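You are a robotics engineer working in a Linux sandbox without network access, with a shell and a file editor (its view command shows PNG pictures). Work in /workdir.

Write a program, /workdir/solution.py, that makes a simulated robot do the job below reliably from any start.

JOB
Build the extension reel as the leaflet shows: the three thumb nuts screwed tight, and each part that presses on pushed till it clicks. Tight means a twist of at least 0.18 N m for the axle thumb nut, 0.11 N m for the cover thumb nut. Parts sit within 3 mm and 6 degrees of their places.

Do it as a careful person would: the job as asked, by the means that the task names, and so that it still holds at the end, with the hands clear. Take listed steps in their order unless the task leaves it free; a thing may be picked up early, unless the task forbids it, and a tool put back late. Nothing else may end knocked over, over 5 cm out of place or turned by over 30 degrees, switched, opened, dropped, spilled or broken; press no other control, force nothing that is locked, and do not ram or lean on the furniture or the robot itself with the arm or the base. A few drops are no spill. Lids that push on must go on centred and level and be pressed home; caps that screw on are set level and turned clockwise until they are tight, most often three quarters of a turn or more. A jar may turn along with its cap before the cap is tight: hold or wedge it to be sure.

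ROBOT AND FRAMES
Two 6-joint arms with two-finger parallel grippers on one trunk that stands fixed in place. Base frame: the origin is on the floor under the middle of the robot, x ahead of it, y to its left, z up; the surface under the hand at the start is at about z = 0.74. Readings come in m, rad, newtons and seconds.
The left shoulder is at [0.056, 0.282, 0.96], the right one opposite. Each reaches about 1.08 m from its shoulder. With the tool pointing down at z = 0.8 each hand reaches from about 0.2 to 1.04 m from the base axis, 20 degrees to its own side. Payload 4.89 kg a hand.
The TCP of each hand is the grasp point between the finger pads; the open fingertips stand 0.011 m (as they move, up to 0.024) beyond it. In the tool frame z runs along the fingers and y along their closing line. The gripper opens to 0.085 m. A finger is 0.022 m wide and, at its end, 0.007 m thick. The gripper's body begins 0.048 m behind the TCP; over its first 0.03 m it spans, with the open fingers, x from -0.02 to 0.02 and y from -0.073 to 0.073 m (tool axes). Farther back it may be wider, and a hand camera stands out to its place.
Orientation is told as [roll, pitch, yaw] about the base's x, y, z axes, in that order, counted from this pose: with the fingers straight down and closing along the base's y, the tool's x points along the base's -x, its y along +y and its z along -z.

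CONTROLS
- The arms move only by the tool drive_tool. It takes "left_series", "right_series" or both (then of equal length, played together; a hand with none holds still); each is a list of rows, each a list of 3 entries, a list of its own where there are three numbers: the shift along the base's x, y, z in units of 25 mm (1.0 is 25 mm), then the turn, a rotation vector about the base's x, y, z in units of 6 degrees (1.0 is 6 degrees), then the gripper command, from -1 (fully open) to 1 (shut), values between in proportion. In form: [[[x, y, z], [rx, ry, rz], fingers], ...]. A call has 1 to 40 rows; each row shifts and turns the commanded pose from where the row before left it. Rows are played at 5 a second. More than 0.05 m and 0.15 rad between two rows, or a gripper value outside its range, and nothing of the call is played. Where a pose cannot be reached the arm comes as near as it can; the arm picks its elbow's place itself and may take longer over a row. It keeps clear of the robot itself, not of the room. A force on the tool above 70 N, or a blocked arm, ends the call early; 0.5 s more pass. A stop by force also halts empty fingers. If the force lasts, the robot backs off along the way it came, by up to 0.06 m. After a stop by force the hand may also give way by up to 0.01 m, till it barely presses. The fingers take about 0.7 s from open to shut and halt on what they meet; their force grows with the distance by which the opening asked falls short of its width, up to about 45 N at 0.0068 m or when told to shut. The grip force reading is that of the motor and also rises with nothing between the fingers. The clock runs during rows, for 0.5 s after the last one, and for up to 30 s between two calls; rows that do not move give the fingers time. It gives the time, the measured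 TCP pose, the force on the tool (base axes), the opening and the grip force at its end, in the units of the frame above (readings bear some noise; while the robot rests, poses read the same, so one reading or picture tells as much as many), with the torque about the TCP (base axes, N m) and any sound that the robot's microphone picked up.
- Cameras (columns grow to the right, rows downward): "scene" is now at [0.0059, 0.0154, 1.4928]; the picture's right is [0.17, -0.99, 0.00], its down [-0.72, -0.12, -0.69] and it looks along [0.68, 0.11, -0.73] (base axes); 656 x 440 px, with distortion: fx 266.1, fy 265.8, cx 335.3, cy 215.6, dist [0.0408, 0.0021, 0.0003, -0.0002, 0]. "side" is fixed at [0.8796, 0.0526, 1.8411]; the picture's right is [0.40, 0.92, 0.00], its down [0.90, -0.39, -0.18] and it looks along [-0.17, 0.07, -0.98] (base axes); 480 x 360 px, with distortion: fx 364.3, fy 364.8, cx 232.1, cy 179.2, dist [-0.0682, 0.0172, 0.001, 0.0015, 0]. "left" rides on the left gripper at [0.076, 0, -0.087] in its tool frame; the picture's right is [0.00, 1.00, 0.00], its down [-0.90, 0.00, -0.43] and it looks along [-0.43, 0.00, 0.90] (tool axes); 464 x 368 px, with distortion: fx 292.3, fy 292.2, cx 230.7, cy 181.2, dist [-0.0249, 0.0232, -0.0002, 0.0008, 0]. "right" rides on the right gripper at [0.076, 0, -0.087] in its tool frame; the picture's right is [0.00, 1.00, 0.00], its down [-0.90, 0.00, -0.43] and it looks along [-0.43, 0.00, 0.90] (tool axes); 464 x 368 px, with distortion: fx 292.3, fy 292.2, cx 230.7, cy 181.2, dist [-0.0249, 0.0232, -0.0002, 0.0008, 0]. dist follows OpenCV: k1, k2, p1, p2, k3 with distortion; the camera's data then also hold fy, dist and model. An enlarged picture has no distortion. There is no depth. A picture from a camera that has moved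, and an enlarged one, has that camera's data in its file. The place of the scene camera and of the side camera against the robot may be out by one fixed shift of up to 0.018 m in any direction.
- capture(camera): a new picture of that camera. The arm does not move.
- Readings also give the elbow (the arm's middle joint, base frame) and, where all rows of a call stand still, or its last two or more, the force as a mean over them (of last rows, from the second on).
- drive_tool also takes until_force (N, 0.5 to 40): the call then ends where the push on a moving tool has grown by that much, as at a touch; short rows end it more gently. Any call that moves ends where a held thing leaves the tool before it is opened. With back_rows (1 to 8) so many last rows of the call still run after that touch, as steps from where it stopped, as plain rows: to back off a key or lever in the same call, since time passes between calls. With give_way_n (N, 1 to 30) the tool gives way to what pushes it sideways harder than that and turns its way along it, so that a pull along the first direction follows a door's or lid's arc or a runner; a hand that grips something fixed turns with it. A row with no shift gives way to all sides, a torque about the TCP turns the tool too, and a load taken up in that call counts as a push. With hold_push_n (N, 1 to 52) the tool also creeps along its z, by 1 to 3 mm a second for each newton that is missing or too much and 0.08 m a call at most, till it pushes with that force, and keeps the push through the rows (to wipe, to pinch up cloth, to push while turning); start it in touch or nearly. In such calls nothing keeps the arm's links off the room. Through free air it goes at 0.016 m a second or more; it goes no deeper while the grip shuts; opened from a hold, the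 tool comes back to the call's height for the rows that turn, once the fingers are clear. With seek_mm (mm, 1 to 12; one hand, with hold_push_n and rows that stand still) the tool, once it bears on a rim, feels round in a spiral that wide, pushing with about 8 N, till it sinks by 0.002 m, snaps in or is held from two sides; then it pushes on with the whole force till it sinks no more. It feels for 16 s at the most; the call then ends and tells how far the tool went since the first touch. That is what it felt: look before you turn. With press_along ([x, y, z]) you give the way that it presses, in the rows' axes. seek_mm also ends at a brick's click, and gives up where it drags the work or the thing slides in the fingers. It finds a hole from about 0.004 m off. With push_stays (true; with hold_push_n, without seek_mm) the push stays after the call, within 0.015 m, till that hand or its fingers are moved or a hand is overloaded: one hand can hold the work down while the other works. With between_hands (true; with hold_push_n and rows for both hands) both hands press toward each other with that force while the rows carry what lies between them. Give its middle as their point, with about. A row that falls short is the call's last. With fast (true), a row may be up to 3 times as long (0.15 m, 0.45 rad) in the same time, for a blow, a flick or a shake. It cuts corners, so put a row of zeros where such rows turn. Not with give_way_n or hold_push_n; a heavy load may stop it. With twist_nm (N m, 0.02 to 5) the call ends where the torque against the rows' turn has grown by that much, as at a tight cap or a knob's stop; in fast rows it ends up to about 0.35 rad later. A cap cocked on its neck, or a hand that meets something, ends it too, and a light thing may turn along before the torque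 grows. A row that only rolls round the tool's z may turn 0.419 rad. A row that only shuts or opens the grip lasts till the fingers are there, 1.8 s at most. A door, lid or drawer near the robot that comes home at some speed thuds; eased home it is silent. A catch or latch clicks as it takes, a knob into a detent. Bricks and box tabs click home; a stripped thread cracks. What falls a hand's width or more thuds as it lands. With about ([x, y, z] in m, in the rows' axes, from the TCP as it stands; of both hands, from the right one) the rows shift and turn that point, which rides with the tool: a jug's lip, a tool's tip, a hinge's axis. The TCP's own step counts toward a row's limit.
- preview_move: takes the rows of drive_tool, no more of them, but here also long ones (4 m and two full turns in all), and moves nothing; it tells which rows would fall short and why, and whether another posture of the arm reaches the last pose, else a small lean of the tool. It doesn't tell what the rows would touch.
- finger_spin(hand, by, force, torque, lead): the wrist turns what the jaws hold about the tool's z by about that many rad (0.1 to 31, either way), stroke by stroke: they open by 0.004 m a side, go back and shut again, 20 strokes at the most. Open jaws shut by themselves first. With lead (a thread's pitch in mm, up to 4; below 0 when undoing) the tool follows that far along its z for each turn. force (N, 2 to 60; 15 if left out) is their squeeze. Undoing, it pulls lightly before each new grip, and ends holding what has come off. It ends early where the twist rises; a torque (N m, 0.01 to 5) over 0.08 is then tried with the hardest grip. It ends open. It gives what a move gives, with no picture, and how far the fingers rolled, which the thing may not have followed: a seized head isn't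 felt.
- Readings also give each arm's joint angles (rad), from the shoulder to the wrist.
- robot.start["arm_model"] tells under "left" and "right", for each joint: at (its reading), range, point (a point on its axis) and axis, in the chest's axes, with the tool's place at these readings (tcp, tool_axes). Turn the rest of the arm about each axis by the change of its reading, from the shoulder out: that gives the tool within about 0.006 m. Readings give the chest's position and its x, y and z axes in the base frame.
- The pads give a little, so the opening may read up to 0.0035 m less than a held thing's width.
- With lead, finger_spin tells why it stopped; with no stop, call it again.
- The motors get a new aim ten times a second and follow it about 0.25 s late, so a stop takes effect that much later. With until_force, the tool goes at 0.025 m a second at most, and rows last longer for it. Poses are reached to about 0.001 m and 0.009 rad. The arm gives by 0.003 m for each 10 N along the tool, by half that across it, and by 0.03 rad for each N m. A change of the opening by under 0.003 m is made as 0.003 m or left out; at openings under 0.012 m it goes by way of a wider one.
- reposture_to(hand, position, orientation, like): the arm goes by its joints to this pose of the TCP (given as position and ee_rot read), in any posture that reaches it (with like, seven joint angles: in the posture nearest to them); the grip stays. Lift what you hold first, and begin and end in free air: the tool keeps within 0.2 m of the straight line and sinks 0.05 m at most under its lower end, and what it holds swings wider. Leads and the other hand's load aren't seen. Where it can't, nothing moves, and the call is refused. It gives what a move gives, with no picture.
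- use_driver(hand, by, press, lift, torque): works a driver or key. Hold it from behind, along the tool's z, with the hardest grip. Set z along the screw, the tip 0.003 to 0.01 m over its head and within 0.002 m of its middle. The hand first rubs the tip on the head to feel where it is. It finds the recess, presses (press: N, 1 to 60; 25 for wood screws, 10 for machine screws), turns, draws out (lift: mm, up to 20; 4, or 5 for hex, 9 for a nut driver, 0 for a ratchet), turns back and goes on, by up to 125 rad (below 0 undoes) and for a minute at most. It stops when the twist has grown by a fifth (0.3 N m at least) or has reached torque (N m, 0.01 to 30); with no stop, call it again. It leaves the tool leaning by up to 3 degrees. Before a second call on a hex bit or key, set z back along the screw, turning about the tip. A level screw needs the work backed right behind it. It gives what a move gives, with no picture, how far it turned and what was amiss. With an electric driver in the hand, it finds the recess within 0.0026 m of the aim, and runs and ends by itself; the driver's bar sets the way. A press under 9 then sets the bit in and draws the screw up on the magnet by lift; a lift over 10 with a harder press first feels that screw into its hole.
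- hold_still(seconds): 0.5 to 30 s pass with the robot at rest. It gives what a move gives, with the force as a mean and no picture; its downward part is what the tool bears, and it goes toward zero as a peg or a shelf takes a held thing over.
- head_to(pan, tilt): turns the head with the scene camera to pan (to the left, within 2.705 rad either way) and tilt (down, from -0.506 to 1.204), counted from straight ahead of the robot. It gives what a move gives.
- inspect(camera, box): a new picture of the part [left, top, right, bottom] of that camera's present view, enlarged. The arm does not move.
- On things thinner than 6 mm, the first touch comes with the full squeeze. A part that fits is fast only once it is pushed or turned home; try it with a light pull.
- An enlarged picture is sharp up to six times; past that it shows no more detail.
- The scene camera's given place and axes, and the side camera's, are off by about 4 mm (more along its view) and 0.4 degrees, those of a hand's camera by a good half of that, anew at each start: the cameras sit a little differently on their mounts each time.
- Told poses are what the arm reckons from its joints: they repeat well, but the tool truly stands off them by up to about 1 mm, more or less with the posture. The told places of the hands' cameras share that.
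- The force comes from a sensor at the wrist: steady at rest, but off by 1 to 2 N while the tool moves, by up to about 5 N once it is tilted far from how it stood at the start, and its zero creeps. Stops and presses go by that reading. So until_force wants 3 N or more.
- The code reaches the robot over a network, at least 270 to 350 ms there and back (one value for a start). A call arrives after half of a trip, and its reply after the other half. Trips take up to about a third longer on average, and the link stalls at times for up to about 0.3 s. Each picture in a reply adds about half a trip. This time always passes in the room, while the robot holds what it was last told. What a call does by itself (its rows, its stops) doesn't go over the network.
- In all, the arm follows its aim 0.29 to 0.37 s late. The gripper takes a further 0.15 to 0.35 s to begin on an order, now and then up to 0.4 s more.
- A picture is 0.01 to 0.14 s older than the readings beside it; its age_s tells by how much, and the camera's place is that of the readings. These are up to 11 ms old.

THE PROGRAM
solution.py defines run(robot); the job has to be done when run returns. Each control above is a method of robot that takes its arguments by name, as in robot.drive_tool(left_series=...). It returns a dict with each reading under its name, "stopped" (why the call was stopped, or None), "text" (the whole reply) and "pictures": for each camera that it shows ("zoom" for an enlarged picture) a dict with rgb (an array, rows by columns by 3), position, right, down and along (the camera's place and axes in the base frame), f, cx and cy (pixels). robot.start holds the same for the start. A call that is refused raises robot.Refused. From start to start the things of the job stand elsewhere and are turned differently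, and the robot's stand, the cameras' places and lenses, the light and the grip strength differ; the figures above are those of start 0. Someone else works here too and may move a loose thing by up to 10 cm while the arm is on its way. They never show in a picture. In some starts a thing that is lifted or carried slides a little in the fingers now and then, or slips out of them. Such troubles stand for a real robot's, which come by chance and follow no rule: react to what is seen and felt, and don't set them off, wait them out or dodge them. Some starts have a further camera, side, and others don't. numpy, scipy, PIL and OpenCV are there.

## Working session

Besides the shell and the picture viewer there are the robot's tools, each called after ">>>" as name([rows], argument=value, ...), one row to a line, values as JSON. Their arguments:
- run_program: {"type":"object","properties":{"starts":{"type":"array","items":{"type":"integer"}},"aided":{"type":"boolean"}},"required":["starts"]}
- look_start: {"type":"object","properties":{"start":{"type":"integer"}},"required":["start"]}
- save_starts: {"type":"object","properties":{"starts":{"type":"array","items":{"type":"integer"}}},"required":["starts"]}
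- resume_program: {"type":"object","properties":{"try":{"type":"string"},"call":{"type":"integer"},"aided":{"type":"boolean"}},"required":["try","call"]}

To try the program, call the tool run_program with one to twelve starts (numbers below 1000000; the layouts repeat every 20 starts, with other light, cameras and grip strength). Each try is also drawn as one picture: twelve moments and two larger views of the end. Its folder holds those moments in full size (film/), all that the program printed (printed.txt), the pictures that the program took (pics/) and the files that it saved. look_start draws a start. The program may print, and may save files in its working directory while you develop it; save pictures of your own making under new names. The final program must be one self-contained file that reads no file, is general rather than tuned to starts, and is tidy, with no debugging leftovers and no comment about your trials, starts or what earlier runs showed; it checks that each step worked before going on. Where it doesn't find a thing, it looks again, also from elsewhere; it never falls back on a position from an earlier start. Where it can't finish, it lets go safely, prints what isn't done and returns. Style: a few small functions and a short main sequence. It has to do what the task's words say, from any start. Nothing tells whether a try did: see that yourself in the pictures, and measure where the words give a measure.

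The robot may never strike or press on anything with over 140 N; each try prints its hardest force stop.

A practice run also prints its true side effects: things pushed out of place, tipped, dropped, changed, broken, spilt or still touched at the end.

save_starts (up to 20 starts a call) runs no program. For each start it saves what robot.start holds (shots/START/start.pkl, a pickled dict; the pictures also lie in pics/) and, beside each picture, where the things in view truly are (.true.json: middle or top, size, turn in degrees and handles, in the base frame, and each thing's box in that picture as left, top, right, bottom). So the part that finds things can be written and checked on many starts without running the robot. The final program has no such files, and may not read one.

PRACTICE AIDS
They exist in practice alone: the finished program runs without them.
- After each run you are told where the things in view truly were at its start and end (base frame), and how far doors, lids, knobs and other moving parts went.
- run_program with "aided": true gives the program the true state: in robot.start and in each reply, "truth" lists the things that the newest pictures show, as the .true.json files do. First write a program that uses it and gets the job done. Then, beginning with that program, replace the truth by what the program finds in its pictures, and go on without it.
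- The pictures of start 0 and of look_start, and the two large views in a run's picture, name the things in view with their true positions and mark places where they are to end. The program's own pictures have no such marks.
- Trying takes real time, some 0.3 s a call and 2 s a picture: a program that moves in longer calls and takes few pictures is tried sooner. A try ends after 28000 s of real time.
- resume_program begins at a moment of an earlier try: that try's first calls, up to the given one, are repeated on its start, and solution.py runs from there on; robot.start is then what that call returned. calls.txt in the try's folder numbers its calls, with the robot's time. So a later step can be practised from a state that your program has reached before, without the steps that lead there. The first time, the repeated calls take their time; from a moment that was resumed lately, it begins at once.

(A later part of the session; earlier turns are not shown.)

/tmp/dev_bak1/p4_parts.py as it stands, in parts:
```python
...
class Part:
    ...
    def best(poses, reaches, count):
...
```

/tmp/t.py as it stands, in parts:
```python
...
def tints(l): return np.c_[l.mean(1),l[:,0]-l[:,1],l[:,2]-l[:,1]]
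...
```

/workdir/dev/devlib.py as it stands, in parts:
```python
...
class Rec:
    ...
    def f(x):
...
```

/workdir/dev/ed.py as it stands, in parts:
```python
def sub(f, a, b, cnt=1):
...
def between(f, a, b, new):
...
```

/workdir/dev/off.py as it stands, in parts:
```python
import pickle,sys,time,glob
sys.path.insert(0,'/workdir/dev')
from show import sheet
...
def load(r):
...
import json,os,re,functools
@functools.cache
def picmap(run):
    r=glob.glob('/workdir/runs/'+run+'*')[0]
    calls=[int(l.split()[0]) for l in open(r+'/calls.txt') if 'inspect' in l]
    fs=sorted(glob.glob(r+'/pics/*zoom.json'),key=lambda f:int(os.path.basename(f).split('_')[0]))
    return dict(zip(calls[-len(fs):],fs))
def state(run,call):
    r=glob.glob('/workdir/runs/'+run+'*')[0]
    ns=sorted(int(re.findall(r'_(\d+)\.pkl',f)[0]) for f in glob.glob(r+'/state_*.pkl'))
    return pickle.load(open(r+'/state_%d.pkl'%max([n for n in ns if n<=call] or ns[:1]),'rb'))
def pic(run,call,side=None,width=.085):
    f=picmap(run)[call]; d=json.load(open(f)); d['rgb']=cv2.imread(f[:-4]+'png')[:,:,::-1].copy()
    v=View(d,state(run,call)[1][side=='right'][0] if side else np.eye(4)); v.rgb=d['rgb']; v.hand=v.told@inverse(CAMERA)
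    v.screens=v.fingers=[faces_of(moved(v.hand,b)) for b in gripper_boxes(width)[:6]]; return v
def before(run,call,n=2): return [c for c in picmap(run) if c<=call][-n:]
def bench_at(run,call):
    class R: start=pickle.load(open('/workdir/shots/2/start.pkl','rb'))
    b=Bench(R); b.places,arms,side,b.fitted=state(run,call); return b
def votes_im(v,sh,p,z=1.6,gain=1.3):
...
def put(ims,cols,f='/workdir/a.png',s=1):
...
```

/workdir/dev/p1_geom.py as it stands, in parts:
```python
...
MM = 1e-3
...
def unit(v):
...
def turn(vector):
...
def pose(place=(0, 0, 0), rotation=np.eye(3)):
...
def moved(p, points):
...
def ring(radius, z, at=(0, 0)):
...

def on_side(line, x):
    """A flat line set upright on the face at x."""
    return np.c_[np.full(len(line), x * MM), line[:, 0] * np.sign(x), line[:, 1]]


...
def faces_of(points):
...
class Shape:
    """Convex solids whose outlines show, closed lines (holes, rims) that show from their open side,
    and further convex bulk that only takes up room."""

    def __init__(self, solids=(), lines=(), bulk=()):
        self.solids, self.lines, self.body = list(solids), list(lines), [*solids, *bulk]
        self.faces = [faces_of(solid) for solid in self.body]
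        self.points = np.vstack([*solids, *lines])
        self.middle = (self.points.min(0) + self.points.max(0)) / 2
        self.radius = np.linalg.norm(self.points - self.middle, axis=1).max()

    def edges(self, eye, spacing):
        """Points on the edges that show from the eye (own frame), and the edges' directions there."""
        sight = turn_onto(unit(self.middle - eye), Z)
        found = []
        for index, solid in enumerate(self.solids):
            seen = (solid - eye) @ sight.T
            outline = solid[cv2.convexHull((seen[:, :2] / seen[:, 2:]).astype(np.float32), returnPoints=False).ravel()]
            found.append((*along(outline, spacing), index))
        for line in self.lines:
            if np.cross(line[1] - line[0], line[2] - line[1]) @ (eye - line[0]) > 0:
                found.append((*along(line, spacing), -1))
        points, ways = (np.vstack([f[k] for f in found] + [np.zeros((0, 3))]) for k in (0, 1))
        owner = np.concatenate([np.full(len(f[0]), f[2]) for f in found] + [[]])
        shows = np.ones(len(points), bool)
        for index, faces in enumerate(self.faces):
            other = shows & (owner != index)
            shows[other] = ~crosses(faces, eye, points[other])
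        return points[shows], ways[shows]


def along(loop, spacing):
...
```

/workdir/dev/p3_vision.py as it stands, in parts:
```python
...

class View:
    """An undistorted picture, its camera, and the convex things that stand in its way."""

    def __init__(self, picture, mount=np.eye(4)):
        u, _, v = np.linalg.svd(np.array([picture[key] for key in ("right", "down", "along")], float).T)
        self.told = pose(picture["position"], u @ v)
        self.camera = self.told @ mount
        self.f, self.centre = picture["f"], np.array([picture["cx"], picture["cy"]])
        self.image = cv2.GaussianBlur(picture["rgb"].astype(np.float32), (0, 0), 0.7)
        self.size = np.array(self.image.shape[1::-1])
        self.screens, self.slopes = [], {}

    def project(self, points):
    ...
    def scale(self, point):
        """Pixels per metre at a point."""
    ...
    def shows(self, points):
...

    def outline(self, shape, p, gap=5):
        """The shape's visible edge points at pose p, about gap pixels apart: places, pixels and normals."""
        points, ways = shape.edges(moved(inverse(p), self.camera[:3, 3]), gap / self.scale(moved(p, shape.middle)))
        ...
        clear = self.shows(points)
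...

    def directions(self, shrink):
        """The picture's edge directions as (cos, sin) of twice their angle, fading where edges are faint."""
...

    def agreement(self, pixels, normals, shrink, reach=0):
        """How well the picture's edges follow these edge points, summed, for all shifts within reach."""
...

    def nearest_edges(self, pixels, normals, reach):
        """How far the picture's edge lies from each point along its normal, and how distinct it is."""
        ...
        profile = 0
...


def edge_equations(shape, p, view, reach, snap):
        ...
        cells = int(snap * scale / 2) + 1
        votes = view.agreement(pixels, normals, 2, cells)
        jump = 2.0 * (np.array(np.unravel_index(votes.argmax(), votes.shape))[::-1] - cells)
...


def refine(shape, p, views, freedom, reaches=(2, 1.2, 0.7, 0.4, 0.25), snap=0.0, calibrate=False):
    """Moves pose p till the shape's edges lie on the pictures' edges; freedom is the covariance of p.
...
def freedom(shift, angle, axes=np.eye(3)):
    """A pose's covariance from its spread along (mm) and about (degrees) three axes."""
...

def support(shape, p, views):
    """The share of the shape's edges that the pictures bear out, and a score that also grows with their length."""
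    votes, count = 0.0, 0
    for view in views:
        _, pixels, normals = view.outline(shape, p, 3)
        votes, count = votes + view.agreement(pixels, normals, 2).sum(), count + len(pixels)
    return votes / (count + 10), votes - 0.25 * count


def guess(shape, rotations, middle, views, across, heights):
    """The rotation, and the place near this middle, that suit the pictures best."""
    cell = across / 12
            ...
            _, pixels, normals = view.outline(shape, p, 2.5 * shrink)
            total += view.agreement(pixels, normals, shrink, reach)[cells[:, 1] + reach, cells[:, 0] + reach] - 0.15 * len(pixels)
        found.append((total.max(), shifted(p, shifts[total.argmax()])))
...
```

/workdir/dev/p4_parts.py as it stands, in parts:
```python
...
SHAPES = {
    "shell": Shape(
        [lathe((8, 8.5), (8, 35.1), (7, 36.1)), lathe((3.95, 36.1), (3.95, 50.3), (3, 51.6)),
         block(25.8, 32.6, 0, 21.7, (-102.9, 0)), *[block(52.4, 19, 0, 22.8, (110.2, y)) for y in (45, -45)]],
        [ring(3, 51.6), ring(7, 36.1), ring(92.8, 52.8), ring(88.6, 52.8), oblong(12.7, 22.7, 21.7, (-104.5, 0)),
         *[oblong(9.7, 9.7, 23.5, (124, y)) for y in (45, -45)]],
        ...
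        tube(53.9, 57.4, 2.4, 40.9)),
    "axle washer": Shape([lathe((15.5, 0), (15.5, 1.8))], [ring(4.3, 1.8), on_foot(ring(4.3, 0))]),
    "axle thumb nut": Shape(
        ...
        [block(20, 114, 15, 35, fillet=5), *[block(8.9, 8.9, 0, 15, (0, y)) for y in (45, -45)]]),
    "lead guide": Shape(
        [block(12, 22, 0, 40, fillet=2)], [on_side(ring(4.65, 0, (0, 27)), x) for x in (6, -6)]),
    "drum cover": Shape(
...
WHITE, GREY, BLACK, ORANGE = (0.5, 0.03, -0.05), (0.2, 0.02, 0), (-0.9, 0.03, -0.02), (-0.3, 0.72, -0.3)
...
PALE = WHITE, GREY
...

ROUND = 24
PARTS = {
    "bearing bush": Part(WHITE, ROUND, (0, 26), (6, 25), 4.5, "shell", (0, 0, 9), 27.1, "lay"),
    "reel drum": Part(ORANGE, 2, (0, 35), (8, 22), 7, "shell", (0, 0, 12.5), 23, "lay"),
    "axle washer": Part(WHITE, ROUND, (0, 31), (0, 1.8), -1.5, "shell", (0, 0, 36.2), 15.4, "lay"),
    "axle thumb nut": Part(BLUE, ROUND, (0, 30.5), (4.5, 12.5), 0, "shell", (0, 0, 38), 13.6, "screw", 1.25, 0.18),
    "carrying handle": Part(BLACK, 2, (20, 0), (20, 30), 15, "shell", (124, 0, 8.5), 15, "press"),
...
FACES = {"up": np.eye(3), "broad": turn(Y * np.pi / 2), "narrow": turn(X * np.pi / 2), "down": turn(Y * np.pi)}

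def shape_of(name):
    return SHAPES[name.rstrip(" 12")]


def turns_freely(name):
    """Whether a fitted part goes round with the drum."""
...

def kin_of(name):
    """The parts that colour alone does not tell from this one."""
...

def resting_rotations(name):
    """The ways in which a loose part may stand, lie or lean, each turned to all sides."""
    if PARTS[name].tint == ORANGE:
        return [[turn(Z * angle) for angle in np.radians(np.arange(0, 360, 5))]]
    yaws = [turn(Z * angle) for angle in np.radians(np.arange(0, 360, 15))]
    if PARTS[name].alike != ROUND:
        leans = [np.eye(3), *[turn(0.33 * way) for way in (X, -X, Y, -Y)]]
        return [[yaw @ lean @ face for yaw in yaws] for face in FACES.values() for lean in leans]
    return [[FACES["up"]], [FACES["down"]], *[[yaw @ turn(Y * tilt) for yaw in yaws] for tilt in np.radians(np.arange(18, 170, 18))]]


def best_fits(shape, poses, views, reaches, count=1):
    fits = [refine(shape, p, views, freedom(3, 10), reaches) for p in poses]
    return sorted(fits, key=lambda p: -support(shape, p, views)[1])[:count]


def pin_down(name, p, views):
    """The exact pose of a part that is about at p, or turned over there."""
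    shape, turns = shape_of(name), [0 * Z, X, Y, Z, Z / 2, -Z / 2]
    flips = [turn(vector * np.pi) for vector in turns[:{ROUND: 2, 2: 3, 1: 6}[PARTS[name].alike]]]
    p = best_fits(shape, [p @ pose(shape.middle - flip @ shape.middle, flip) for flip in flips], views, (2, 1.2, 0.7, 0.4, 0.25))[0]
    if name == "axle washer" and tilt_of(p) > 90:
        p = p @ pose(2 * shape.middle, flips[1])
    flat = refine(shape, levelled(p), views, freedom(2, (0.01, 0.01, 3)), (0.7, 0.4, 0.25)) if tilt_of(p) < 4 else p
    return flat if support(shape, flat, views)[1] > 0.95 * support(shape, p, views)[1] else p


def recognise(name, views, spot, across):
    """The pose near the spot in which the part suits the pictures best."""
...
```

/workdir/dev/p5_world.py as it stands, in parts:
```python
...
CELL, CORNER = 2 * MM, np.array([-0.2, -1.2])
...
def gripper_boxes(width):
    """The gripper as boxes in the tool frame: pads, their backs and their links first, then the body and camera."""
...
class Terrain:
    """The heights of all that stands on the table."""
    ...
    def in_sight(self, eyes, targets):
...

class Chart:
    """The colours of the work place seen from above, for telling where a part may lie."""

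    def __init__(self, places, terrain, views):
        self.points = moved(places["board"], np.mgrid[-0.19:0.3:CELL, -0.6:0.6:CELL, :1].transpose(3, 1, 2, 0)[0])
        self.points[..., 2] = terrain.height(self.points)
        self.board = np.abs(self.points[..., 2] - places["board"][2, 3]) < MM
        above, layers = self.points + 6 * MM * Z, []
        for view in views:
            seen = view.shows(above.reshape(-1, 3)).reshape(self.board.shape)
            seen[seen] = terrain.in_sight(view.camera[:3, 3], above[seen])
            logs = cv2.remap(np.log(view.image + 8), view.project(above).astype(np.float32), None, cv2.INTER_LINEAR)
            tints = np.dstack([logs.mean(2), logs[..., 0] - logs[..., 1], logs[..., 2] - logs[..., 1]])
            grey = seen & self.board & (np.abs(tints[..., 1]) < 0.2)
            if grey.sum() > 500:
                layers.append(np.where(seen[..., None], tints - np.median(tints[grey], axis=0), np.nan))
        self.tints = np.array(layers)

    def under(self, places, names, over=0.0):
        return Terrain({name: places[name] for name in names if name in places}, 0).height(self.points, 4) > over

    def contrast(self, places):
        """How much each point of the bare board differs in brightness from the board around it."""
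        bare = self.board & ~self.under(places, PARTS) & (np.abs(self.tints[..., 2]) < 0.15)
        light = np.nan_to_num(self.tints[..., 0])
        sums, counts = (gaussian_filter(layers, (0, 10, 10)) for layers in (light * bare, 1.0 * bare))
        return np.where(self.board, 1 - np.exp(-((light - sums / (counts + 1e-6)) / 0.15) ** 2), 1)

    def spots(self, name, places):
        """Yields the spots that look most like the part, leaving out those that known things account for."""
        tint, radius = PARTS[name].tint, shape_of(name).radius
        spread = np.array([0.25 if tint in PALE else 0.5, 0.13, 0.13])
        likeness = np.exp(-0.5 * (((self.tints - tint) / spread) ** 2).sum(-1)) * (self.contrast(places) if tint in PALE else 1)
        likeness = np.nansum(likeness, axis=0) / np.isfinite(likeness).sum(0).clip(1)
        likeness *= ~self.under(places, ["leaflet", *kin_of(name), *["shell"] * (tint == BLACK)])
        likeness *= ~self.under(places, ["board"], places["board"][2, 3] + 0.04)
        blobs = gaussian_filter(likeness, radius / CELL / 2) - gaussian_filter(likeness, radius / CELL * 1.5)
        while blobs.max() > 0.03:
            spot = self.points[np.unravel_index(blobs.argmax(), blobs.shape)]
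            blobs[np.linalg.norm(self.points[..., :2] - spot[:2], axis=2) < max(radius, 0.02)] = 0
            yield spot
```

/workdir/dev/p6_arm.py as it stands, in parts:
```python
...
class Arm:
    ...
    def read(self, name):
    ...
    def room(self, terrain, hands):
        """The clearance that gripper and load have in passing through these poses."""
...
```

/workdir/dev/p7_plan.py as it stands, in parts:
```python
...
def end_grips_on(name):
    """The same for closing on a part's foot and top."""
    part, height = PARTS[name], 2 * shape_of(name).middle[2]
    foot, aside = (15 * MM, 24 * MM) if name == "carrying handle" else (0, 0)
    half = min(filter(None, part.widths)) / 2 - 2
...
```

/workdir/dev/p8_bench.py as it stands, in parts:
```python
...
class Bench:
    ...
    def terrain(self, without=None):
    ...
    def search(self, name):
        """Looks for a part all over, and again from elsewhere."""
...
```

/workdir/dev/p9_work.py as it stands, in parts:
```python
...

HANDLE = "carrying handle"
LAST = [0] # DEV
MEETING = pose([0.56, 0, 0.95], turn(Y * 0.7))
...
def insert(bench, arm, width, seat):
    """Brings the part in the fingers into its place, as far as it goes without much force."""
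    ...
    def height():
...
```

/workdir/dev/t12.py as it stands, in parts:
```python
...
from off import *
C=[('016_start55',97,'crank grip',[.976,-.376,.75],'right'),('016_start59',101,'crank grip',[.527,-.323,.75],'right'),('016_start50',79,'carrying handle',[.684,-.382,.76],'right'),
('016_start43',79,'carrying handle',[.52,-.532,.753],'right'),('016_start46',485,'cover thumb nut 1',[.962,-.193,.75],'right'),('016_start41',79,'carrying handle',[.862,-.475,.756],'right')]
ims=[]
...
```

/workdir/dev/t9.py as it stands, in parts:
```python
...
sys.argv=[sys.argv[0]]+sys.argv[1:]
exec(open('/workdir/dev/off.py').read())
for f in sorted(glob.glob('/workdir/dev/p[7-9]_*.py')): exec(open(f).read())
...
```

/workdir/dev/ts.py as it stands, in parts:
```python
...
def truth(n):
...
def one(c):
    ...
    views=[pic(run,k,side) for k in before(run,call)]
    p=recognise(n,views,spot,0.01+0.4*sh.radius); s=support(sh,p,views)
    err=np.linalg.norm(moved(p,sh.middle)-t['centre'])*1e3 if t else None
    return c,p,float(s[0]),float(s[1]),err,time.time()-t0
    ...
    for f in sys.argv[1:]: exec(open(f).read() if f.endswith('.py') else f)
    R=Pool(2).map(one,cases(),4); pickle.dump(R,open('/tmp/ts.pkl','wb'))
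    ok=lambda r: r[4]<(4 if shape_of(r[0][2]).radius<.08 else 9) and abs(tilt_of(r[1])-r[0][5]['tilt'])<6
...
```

View /workdir/a.png

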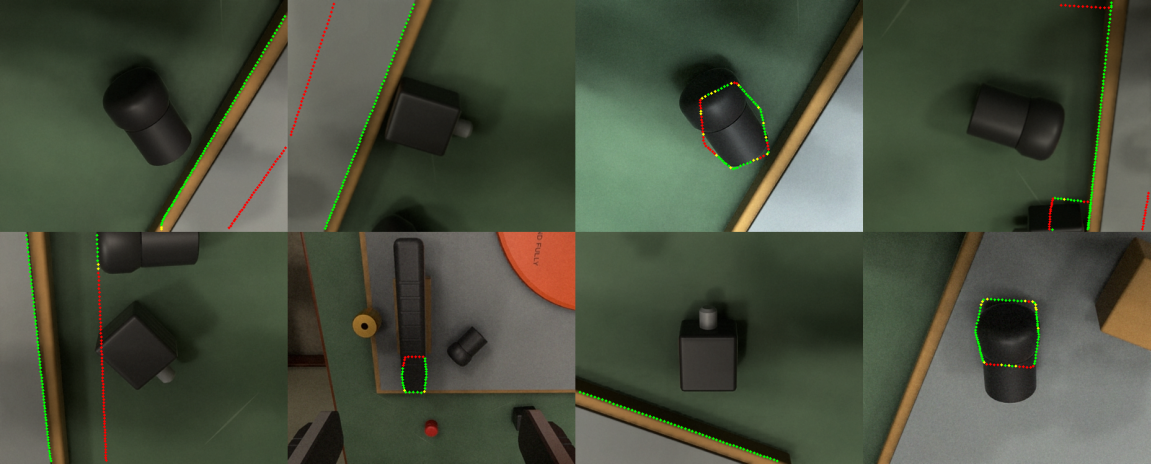

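```bash
cp -r /workdir/dev /tmp/dev_bak3; cd /workdir/dev && cat ed.py && cat > /tmp/e.py <<'E'
import sys; sys.path.insert(0,'/workdir/dev')
from ed import *
sub(G,'''def on_side(line, x):''','''def creases(length, width, height, inset):
    """The twelve edges of a block: the ends of each, and the outward directions of its two faces."""
    half = np.array([length, width, height]) / 2 - inset
    return [(((a * i + b * k + np.outer((1, -1), c)) * half + Z * height / 2) * MM, np.array([a * i, b * k]))
            for a, b, c in ((X, Y, Z), (Y, Z, X), (Z, X, Y)) for i in (1, -1) for k in (1, -1)]


def on_side(line, x):''')
sub(G,'''    and further convex bulk that only takes up room."""

    def __init__(self, solids=(), lines=(), bulk=()):
        self.solids, self.lines, self.body = list(solids), list(lines), [*solids, *bulk]''','''    further convex bulk that only takes up room, and creases of the first solid."""

    def __init__(self, solids=(), lines=(), bulk=(), folds=()):
        self.solids, self.lines, self.body, self.folds = list(solids), list(lines), [*solids, *bulk], folds''')
sub(G,'''        points, ways = (np.vstack([f[k]''','''        found += [(*along(ends, 2 * spacing), 0) for ends, sides in self.folds if (sides @ unit(eye - ends[0]) > 0.2).all()]
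        points, ways = (np.vstack([f[k]''')
sub(P,'''[on_side(ring(4.65, 0, (0, 27)), x) for x in (6, -6)]),''','''[on_side(ring(4.65, 0, (0, 27)), x) for x in (6, -6)], [], creases(12, 22, 40, 0.6)),''')
sub(V,'''    def __init__(self, picture, mount=np.eye(4)):''','''    def __init__(self, picture, mount=np.eye(4), grey=0):''')
sub(V,'''        self.screens, self.slopes = [], {}
''','''        self.grey, self.fingers, self.screens, self.slopes = grey, [], [], {}
''')
sub(V,'''    def outline(self, shape, p, gap=5):''','''    def tints(self, pixels):
        """Log brightness, red and blue at these pixels, against the board's grey."""
        column, row = np.moveaxis(np.round(pixels).clip(0, self.size - 1).astype(int), -1, 0)
        return np.log(self.image[row, column] + 8) @ np.array([[1 / 3, 1, 0], [1 / 3, -1, -1], [1 / 3, 0, 1]]) - self.grey

    def outline(self, shape, p, gap=5):''')
between(P,'def resting_rotations','def pin_down','''def resting_rotations(name):
    """The ways in which a loose part may stand, lie or lean, each turned to all sides."""
    yaws = [turn(Z * angle) for angle in np.radians(np.arange(0, 360, 15))]
    if PARTS[name].tint == ORANGE:
        return [[yaw @ turn(Z * k * 0.087) for yaw in yaws for k in range(3)], *[[yaw @ turn(Y * tilt) for yaw in yaws] for tilt in (0.2, 0.45)]]
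    if PARTS[name].alike != ROUND:
        leans = [np.eye(3), *[turn(0.33 * way) for way in (X, -X, Y, -Y)]]
        return [[yaw @ lean @ face for yaw in yaws] for face in FACES.values() for lean in leans]
    return [[FACES["up"]], [FACES["down"]], *[[yaw @ turn(Y * tilt) for yaw in yaws] for tilt in np.radians(np.arange(18, 170, 18))]]


def has_colour(name, p, views):
    """Whether the pictures show the part's colour just inside its outline."""
    samples = []
    for view in views:
        _, pixels, normals = view.outline(bare_shape(name), p)
        samples.append(view.tints(pixels - normals * 1.2 * MM * view.scale(p[:3, 3])))
    samples = np.vstack(samples)
    return len(samples) > 9 and np.linalg.norm((np.median(samples, axis=0) - PARTS[name].tint + 0.35 * X) / [0.55, 0.25, 0.2]) < 1.6


def best_fits(name, poses, views, reaches, count=1):
    shape = shape_of(name)
    fits = [refine(shape, p, views, freedom(3, 10), reaches) for p in poses]
    return sorted(fits, key=lambda p: -support(shape, p, views)[1] * (1 + has_colour(name, p, views)))[:count]


''')
sub(P,'''def turns_freely(name):''','''@functools.cache
def bare_shape(name):
    return Shape(shape_of(name).solids)


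def turns_freely(name):''')
sub(P,'p = best_fits(shape, [p @ pose(shape.middle - flip','p = best_fits(name, [p @ pose(shape.middle - flip')
s=open(P).read(); s=s[:s.index('def recognise')]+'''def recognise(name, views, spot, across, heights=0.012):
    """The pose near the spot in which the part suits the pictures best."""
    shape, size, part = shape_of(name), across / 12 / MM, PARTS[name]
    tries = [guess(shape, group, spot, views, across, heights) for group in resting_rotations(name)]
    tries = best_fits(name, tries, views, (2 * size, 1.2 * size, 0.7 * size), 3)
    axes, step = ([Z], 5) if part.tint == ORANGE else ([X, Y, Z][:2 + (part.alike != ROUND)], 12)
    tries += [guess(shape, [p[:3, :3] @ turn(axis * angle) for angle in np.radians(np.arange(0, 360, step))],
                    moved(p, shape.middle), views, 0.012, 0.008) for p in tries for axis in axes]
    return pin_down(name, best_fits(name, tries, views, (2, 1.2, 0.7, 0.4))[0], views)
'''; open(P,'w').write(s)
# test harness
s=open('/workdir/dev/off.py').read()
s=s.replace("v.screens=v.fingers=[faces_of(moved(v.hand,b)) for b in gripper_boxes(width)[:6]]; return v\n","v.screens=v.fingers=[faces_of(moved(v.hand,b)) for b in gripper_boxes(width)[:6]]\n    if side and grey: v.grey=ref(run,side)\n    return v\n").replace("def pic(run,call,side=None,width=.085):","def pic(run,call,side=None,width=.085,grey=True):")
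s+='''
@functools.cache
def overview_calls(run,side):
    L=open(glob.glob('/workdir/runs/'+run+'*')[0]+'/notes.txt').read()
    c=int(re.search(r'(\\d+) \\d+s calibrated '+side,L)[1]); return [k for k in picmap(run) if k>c][:4]
@functools.cache
def ref(run,side):
    pts=moved(state(run,0)[0]['board'],np.mgrid[-0.14:0.14:.01,-0.39:0.39:.01,:1].reshape(3,-1).T)
    o=np.vstack([v.tints(v.project(pts[v.shows(pts)])) for v in [pic(run,k,side,grey=False) for k in overview_calls(run,side)]])
    return np.median(o[np.abs(o[:,1])<.2],axis=0)
'''
open('/workdir/dev/off.py','w').write(s)
s=open('/workdir/dev/ts.py').read()
s=s.replace("s=support(sh,p,views)\n","s=np.array(support(sh,p,views))*(1 if has_colour(n,p,views) else .1)\n"); open('/workdir/dev/ts.py','w').write(s)
E
python3 /tmp/e.py && time OMP_NUM_THREADS=1 python3 ts.py
```

```text
def sub(f, a, b, cnt=1):
    f='/workdir/dev/'+f; s=open(f).read(); assert a in s, (f,a); open(f,'w').write(s.replace(a,b,cnt))
def between(f, a, b, new):
    f='/workdir/dev/'+f; s=open(f).read(); i=s.index(a); j=s.index(b,i) if b else len(s); open(f,'w').write(s[:i]+new+s[j:])
G,K,V,P,T,A,L,B,W='p1_geom.py p2_kin.py p3_vision.py p4_parts.py p5_world.py p6_arm.py p7_plan.py p8_bench.py p9_work.py'.split()
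160 pos 93 neg; 1.8s each; wrong: [('23', 79, 'handle', 4, 93, 102, 0.64), ('43', 79, 'handle', 13, 3, 102, 0.52), ('46', 79, 'handle', 10, 172, 0, 0.59), ('50', 123, 'handle', 12, 109, 83, 0.45), ('46', 485, ' nut 1', 5, 80, 90, 0.42)]
low share ['59/101 k grip 0.52 126', '41/79 handle 0.56 160', '55/97 k grip 0.57 153', '24/101 cutout 0.58 134', '41/97 k grip 0.61 187'] median 0.78
neg share ['20/101 cutout 0.58 111', '46/79 cutout 0.58 56', '41/97 handle 0.57 133', '24/105 cutout 0.56 100', '40/93 handle 0.56 120']
real	3m48.472s
user	7m11.588s
sys	0m1.870s
```

```bash
cd /workdir && cat > /tmp/t.py <<'E'
import sys; sys.path.insert(0,'/workdir/dev')
from off import *
R=pickle.load(open('/tmp/ts.pkl','rb')); ims=[]
for key in (('23',79,'handle'),('43',79,'handle'),('46',79,'handle'),('50',123,'handle'),('46',485,'nut 1'),('41',97,'handle')):
    c,p,s,sc,err,_=[r for r in R if r[0][0][-2:]==key[0] and r[0][1]==key[1] and r[0][2].endswith(key[2])][0]
    run,call,n,spot,side,t=c
    print(key,spot,t and {k:v for k,v in t.items() if k not in('box','name','size')},moved(p,shape_of(n).middle).round(3).tolist())
    for k in before(run,call): ims.append(votes_im(pic(run,k,side),shape_of(n),p,1,1.8))
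put(ims,4,s=.72)
E
OMP_NUM_THREADS=1 python3 /tmp/t.py | cut -c1-250
```

```text
('23', 79, 'handle') [ 0.52 -0.54  0.76] {'centre': [0.52, -0.532, 0.753], 'yaw': -5.0, 'tilt': 102, 'foot_top_z': [0.74, 0.767]} [0.519, -0.534, 0.749]
('43', 79, 'handle') [ 0.52 -0.54  0.76] {'centre': [0.52, -0.532, 0.753], 'yaw': -5.0, 'tilt': 102, 'foot_top_z': [0.74, 0.767]} [0.52, -0.545, 0.753]
('46', 79, 'handle') [ 0.7  -0.32  0.77] {'centre': [0.688, -0.29, 0.772], 'yaw': -90.0, 'tilt': 0, 'foot_top_z': [0.755, 0.79]} [0.687, -0.29, 0.782]
('50', 123, 'handle') [ 0.67 -0.35  0.76] {'centre': [0.684, -0.382, 0.76], 'yaw': 125.0, 'tilt': 83, 'foot_top_z': [0.738, 0.781]} [0.689, -0.377, 0.751]
('46', 485, 'nut 1') [ 0.96 -0.19  0.75] {'centre': [0.962, -0.193, 0.75], 'tilt': 90} [0.96, -0.196, 0.747]
('41', 97, 'handle') [ 0.58 -0.43  0.75] None [0.537, -0.441, 0.735]
```

View /workdir/a.png

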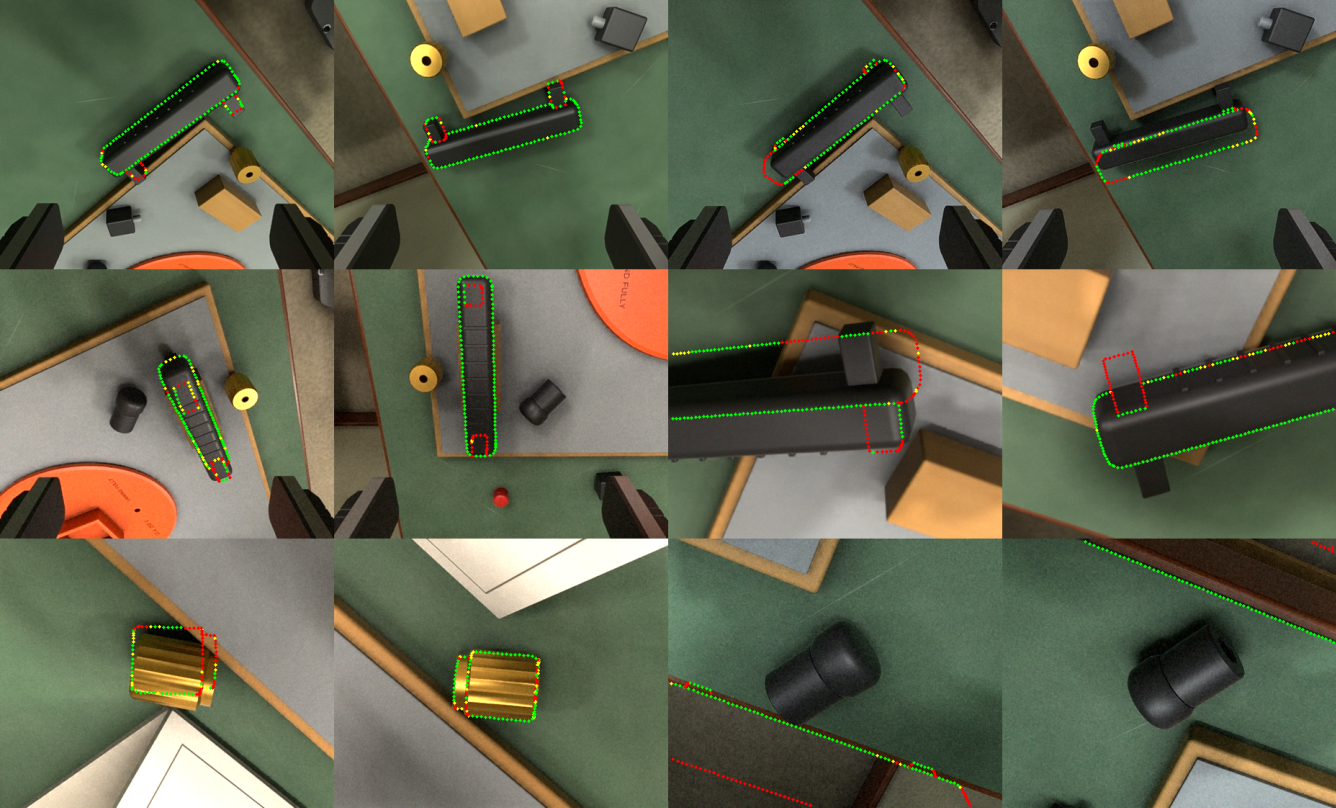

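```bash
cd /workdir/dev && cat > /tmp/e.py <<'E'
import sys; sys.path.insert(0,'/workdir/dev')
from ed import *
between(V,'    def agreement(','    def nearest_edges','''    def borders(self, shrink, tint):
        """The outward direction of the borders of what has a tint."""
        if (shrink, tint) not in self.slopes:
            pixels = np.mgrid[:self.size[0], :self.size[1]].T
            inside = 1 / (1 + tint_gap(self.tints(pixels), tint, 0.12) ** 6 / 3) if tint else 0.0 * pixels[..., 0]
            small = cv2.resize(inside, None, fx=1 / shrink, fy=1 / shrink, interpolation=cv2.INTER_AREA)
            self.slopes[shrink, tint] = -2.0 * np.dstack(np.gradient(cv2.GaussianBlur(small, (0, 0), 0.8))[::-1]).astype(np.float32)
        return self.slopes[shrink, tint]

    def agreement(self, pixels, normals, shrink, reach=0, tint=None):
        """How well the picture's edges, and the borders of a tint, follow these edge points, for all shifts within reach."""
        field = np.pad(np.dstack([self.directions(shrink), self.borders(shrink, tint)]), ((reach + 1,) * 2, (reach + 1,) * 2, (0, 0)))
        windows = np.lib.stride_tricks.sliding_window_view(field, (2 * reach + 1,) * 2, axis=(0, 1))
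        column, row = np.round((pixels + 0.5) / shrink + 0.5).astype(int).T
        wanted = np.c_[normals[:, 0] ** 2 - normals[:, 1] ** 2, 2 * normals[:, 0] * normals[:, 1], normals]
        return np.tensordot(wanted.astype(np.float32), windows[row, column], 2)

''')
sub(V,'''class View:''','''def tint_gap(tints, tint, slack):
    """How far tints lie from what a thing of this tint shows on its partly shaded sides."""
    slack += 0.2 * np.hypot(*tint[1:])
    return np.linalg.norm((tints - tint + 0.35 * X) / [0.55, slack, slack], axis=-1)


class View:''')
sub(V,'view.agreement(pixels, normals, 2, cells)','view.agreement(pixels, normals, 2, cells, shape.tint)')
between(V,'def support','def guess','''def support(shape, p, views):
    """The share of the shape's edges that the pictures bear out, and a score that also grows with their length."""
    votes, count = np.zeros(2), 0
    for view in views:
        _, pixels, normals = view.outline(shape, p, 3)
        votes += [view.agreement(pixels, normals, 2, 0, tint).sum() for tint in (None, shape.tint)]
        count += len(pixels)
    return votes[0] / (count + 10), votes[1] - 0.3 * count


''')
sub(V,'view.agreement(pixels, normals, shrink, reach)[cells[:, 1] + reach, cells[:, 0] + reach] - 0.15 * len(pixels)','view.agreement(pixels, normals, shrink, reach, shape.tint)[cells[:, 1] + reach, cells[:, 0] + reach] - 0.2 * len(pixels)')
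sub(G,'''        self.middle = (self.points.min(0) + self.points.max(0)) / 2
''','''        self.middle, self.tint = (self.points.min(0) + self.points.max(0)) / 2, None
''')
sub(P,'''def shape_of(name):
    return SHAPES[name.rstrip(" 12")]
''','''@functools.cache
def shape_of(name):
    shape = SHAPES[name.rstrip(" 12")]
    shape.tint = PARTS[name].tint if name in PARTS else None
    if name == HANDLE:
        shape.middle = 25 * MM * Z
    return shape
''')
sub(W,'HANDLE = "carrying handle"\n','')
sub(P,'ROUND = 24\n','ROUND = 24\nHANDLE = "carrying handle"\n')
sub(L,'''    part, height = PARTS[name], 2 * shape_of(name).middle[2]
    foot, aside = (15 * MM, 24 * MM) if name == "carrying handle" else (0, 0)''','''    part, height = PARTS[name], shape_of(name).points[:, 2].max()
    foot, aside = (15 * MM, 24 * MM) if name == HANDLE else (0, 0)''')
between(P,'def resting_rotations','def has_colour','''def spins(axis, step):
    return [turn(axis * angle) for angle in np.radians(np.arange(0, 360, step))]


def resting_rotations(name):
    """The ways in which a loose part may stand, lie or lean, each turned to all sides."""
    if PARTS[name].tint == ORANGE:
        return [spins(Z, 5), *[[yaw @ turn(Y * tilt) for yaw in spins(Z, 15)] for tilt in (0.2, 0.45)]]
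    if name == HANDLE:
        return [[yaw @ turn(X * lean) @ face for yaw in spins(Z, 5)] for face in spins(Y, 90)[:3] for lean in (0, 0.15, -0.15, 0.35, -0.35)]
    if PARTS[name].alike != ROUND:
        leans = [np.eye(3), *[turn(0.33 * way) for way in (X, -X, Y, -Y)]]
        return [[yaw @ lean @ face for yaw in spins(Z, 15)] for face in FACES.values() for lean in leans]
    return [[FACES["up"]], [FACES["down"]], *[[yaw @ tilt for yaw in spins(Z, 15)] for tilt in spins(Y, 18)[1:10]]]


''')
sub(P,'np.linalg.norm((np.median(samples, axis=0) - PARTS[name].tint + 0.35 * X) / [0.55, 0.25, 0.2]) < 1.6','tint_gap(np.median(samples, axis=0), PARTS[name].tint, 0.2) < 1.6')
between(P,'    axes, step = (','    return pin_down(name, best_fits(name, tries','''    groups = [spins(Z, 5)] if part.tint == ORANGE else [spins(axis, 12) for axis in (X, Y, Z)[:2 + (part.alike != ROUND)]]
    tries += [guess(shape, p[:3, :3] @ np.array(group), moved(p, shape.middle), views, 0.012, 0.008) for p in tries for group in groups]
''')
E
python3 /tmp/e.py && time OMP_NUM_THREADS=1 python3 ts.py
```

```text
160 pos 93 neg; 2.4s each; wrong: [('20', 79, 'handle', 8, 91, 90, 0.71), ('22', 79, 'handle', 7, 0, 0, 0.86), ('23', 79, 'handle', 8, 102, 102, 0.66), ('24', 83, 'handle', 8, 90, 90, 0.72), ('40', 79, 'handle', 7, 91, 90, 0.73), ('41', 79, 'handle', 7, 93, 90, 0.55), ('43', 79, 'handle', 7, 102, 102, 0.52), ('46', 79, 'handle', 8, 4, 0, 0.8), ('48', 79, 'handle', 6, 90, 90, 0.65), ('50', 79, 'handle', 7, 84, 83, 0.64), ('50', 123, 'handle', 6, 84, 83, 0.7), ('55', 79, 'handle', 5, 90, 90, 0.73), ('59', 79, 'handle', 8, 90, 90, 0.7), ('59', 111, 'handle', 8, 89, 90, 0.67)]
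low share ['24/101 cutout 0.58 213', '46/485  nut 1 0.60 296', '41/97 k grip 0.61 260', '46/115  nut 1 0.61 261', '48/115  nut 1 0.62 354'] median 0.78
neg share ['20/101 cutout 0.58 158', '50/127 cutout 0.56 129', '24/105 cutout 0.53 160', '22/79 cutout 0.52 84', '40/93 k grip 0.49 212']
real	5m4.690s
user	9m16.513s
sys	0m13.415s
```

```bash
cd /workdir/dev && sed -i 's/err=np.linalg.norm(moved(p,sh.middle)/err=np.linalg.norm(moved(p,(sh.points.min(0)+sh.points.max(0))\/2)/' ts.py && cat > /tmp/e.py <<'E'
import sys; sys.path.insert(0,'/workdir/dev')
from ed import *
between(T,'class Chart:',None,'''class Chart:
    """The colours of the work place seen from above, for telling where a part may lie."""

    def __init__(self, places, terrain, views):
        self.points = moved(places["board"], np.mgrid[-0.2:0.3:CELL, -0.64:0.64:CELL, :1].transpose(3, 1, 2, 0)[0])
        self.points[..., 2] = terrain.height(self.points)
        self.board = cv2.erode(1.0 * (np.abs(self.points[..., 2] - places["board"][2, 3]) < MM), np.ones((9, 9))) > 0
        above, layers = self.points + 6 * MM * Z, []
        for view in views:
            seen = view.shows(above.reshape(-1, 3)).reshape(self.board.shape)
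            seen[seen] = terrain.in_sight(view.camera[:3, 3], above[seen])
            layers.append(np.where(seen[..., None], view.tints(view.project(above)), np.nan))
        self.tints = np.array(layers)

    def under(self, places, names, over=0.0):
        return Terrain({name: places[name] for name in names if name in places}, 0).height(self.points, 4) > over

    def contrast(self, places):
        """How sharply the brightness changes at each point of the bare board; 1 off the board."""
        light = np.where(~self.under(places, PARTS) & (np.abs(self.tints[..., 2]) < 0.15), self.tints[..., 0], np.nan)
        slope = np.nan_to_num(np.hypot(*np.gradient(light, axis=(1, 2))))
        return np.where(self.board, gaussian_filter(slope.clip(0.025, 0.1) - 0.025, (0, 2, 2)) / 0.02, 1).clip(0, 1)

    def spots(self, name, places, hint=None):
        """Yields the spots that look most like the part, leaving out those that known things account for."""
        tint, radius = PARTS[name].tint, shape_of(name).radius
        spread = np.array([0.3 if tint in PALE else 0.5, 0.13, 0.13])
        likeness = np.exp(-0.5 * (((self.tints - tint) / spread) ** 2).sum(-1))
        if tint == GREY:
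            likeness = np.where(self.board, self.contrast(places), likeness * self.off_board) + 0 * likeness
        elif tint == WHITE:
            likeness *= 1 / (1 + np.exp((0.22 - self.tints[..., 0]) / 0.05))
        likeness = np.nansum(likeness, axis=0) / np.isfinite(likeness).sum(0).clip(1)
        likeness *= ~self.under(places, ["leaflet", *kin_of(name), *["shell"] * (tint == BLACK)])
        likeness *= ~self.under(places, ["board"], places["board"][2, 3] + 0.04)
        blobs = gaussian_filter(likeness, radius / CELL / 2) - gaussian_filter(likeness, radius / CELL * 1.5)
        while blobs.max() > 0.03:
            spot = self.points[np.unravel_index(blobs.argmax(), blobs.shape)]
            VAL.append(blobs.max()) # DEV
            blobs[np.linalg.norm(self.points[..., :2] - spot[:2], axis=2) < max(radius, 0.02)] = 0
            yield spot
VAL = [] # DEV
''')
sub(T,'''        above, layers = self.points''','''        self.off_board = ~self.under(places, ["board"], places["board"][2, 3] - MM)
        above, layers = self.points''')
E
python3 /tmp/e.py; cat > tc.py <<'E'
"""chart ranks"""
import sys; sys.path.insert(0,'/workdir/dev')
from ts import *
def one(run):
    T=truth(int(run.split('start')[1])); b=bench_at(run,0); known=b.places
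    b.places={k:known[k] for k in ('shell','board','leaflet')}
    views=[pic(run,k,s) for s in ('left','right') for k in overview_calls(run,s)]
    ch=Chart(b.places,b.terrain(),views); out=[]; left=list(T)
    for name in sorted(PARTS, key=lambda name: (PARTS[name].tint == GREY, -shape_of(name).radius)):
        del VAL[:]; sp=list(itertools.islice(ch.spots(name,b.places),12)); r=shape_of(name).radius
        kin={k.rstrip(' 12') for k in kin_of(name)}
        near=lambda s,t: np.linalg.norm((s-t['centre'])[:2])<0.008+0.4*r
        hit=[(i,t) for i,s in enumerate(sp) for t in left if t['name']==name.rstrip(' 12') and near(s,t)]
        bad=[i for i,s in enumerate(sp) if not any(np.linalg.norm((s-t['centre'])[:2])<0.03 for t in left if t['name'] in kin)]
        if not hit: out.append('%s:NONE'%name[-6:]); t=[t for t in left if t['name']==name.rstrip(' 12')][0]
        else:
            i,t=hit[0]; fb=VAL[bad[0]] if bad else 0
            if fb>0.6*VAL[i]: out.append('%s:%d(%.2f/%.2f)'%(name[-6:],sum(k<i for k in bad),VAL[i],fb))
        left.remove(t)
        same=[p for k,p in known.items() if k.rstrip(' 12')==t['name'] and np.linalg.norm((moved(p,shape_of(k).middle)-t['centre'])[:2])<.012]
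        b.places[name]=same[0] if same else pose(t['centre']-shape_of(name).middle,turn(Z*np.radians(t.get('yaw',0)+90)))
    return run[-2:]+' '+' '.join(out)
if __name__=='__main__':
    for f in sys.argv[1:]: exec(open(f).read() if f.endswith('.py') else f)
    print('\n'.join(Pool(2).map(one,[os.path.basename(r) for r in sorted(glob.glob('/workdir/runs/01[46]_start*'))])))
E
OMP_NUM_THREADS=1 python3 tc.py
```

```text
20 handle:0(0.24/0.16) g bush:1(0.23/0.24) k grip:0(0.34/0.21) mb nut:0(0.21/0.20)  guide:0(0.31/0.24)
22 handle:0(0.25/0.17) g bush:0(0.23/0.21) washer:0(0.28/0.22)  guide:0(0.40/0.36)
23 g bush:3(0.17/0.19) washer:0(0.27/0.18)
24  cover:0(0.36/0.30) l drum:0(0.30/0.30) cutout:0(0.42/0.30) k grip:0(0.39/0.30)  guide:0(0.42/0.28)
40 handle:0(0.24/0.16)  guide:1(0.28/0.31)
41 k grip:0(0.32/0.21)  guide:0(0.42/0.29)
43 handle:0(0.19/0.14) module:0(0.37/0.23) g bush:1(0.22/0.25) cutout:0(0.40/0.24) k grip:0(0.39/0.24) washer:1(0.25/0.25)  guide:NONE
46 handle:0(0.30/0.30) g bush:1(0.21/0.24) cutout:0(0.31/0.19)  guide:0(0.33/0.28)
48 handle:0(0.21/0.14) g bush:2(0.22/0.27) mb nut:0(0.19/0.18) washer:6(0.19/0.34)  guide:3(0.27/0.31)
50 g bush:0(0.26/0.17) mb nut:0(0.25/0.16)
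55 handle:0(0.18/0.12)  guide:NONE
59 k grip:0(0.35/0.21)  guide:0(0.44/0.26)
```

```bash
cd /workdir/dev && cat > /tmp/t.py <<'E'
import sys; sys.path.insert(0,'/workdir/dev')
from ts import *
ims=[]
for run in ('016_start43','016_start55','016_start48'):
    b=bench_at(run,0); known=b.places; b.places={k:known[k] for k in ('shell','board','leaflet')}
    views=[pic(run,k,s) for s in ('left','right') for k in overview_calls(run,s)]
    ch=Chart(b.places,b.terrain(),views)
    t=np.nan_to_num(np.nanmean(ch.tints,axis=0)); g=t[...,0]-(t[...,1]+t[...,2])/3
    rgb=np.clip(np.exp(np.dstack([g+t[...,1],g,g+t[...,2]]))*120,0,255).astype(np.uint8)
    pl={k:v for k,v in known.items() if k!='lead guide'}
    c=np.nan_to_num(ch.contrast(pl)).max(0)
    for nm,col,P in (('lead guide',(255,0,255),pl),('axle washer',(0,255,255),{k:v for k,v in pl.items() if k!='axle washer'})):
      for i,s in enumerate(itertools.islice(ch.spots(nm,P),4)):
        k=np.unravel_index(np.linalg.norm(ch.points-s,axis=2).argmin(),ch.board.shape); cv2.circle(rgb,(int(k[1]),int(k[0])),12-2*i,col,1)
    ims+=[rgb[::-1,::-1],np.dstack([c*255]*3).astype(np.uint8)[::-1,::-1]]
    print(rgb.shape)
put(ims,2)
E
OMP_NUM_THREADS=1 python3 /tmp/t.py 2>&1 | grep -v Warn
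```

```text
  t=np.nan_to_num(np.nanmean(ch.tints,axis=0)); g=t[...,0]-(t[...,1]+t[...,2])/3
(250, 640, 3)
(250, 640, 3)
(250, 640, 3)
```

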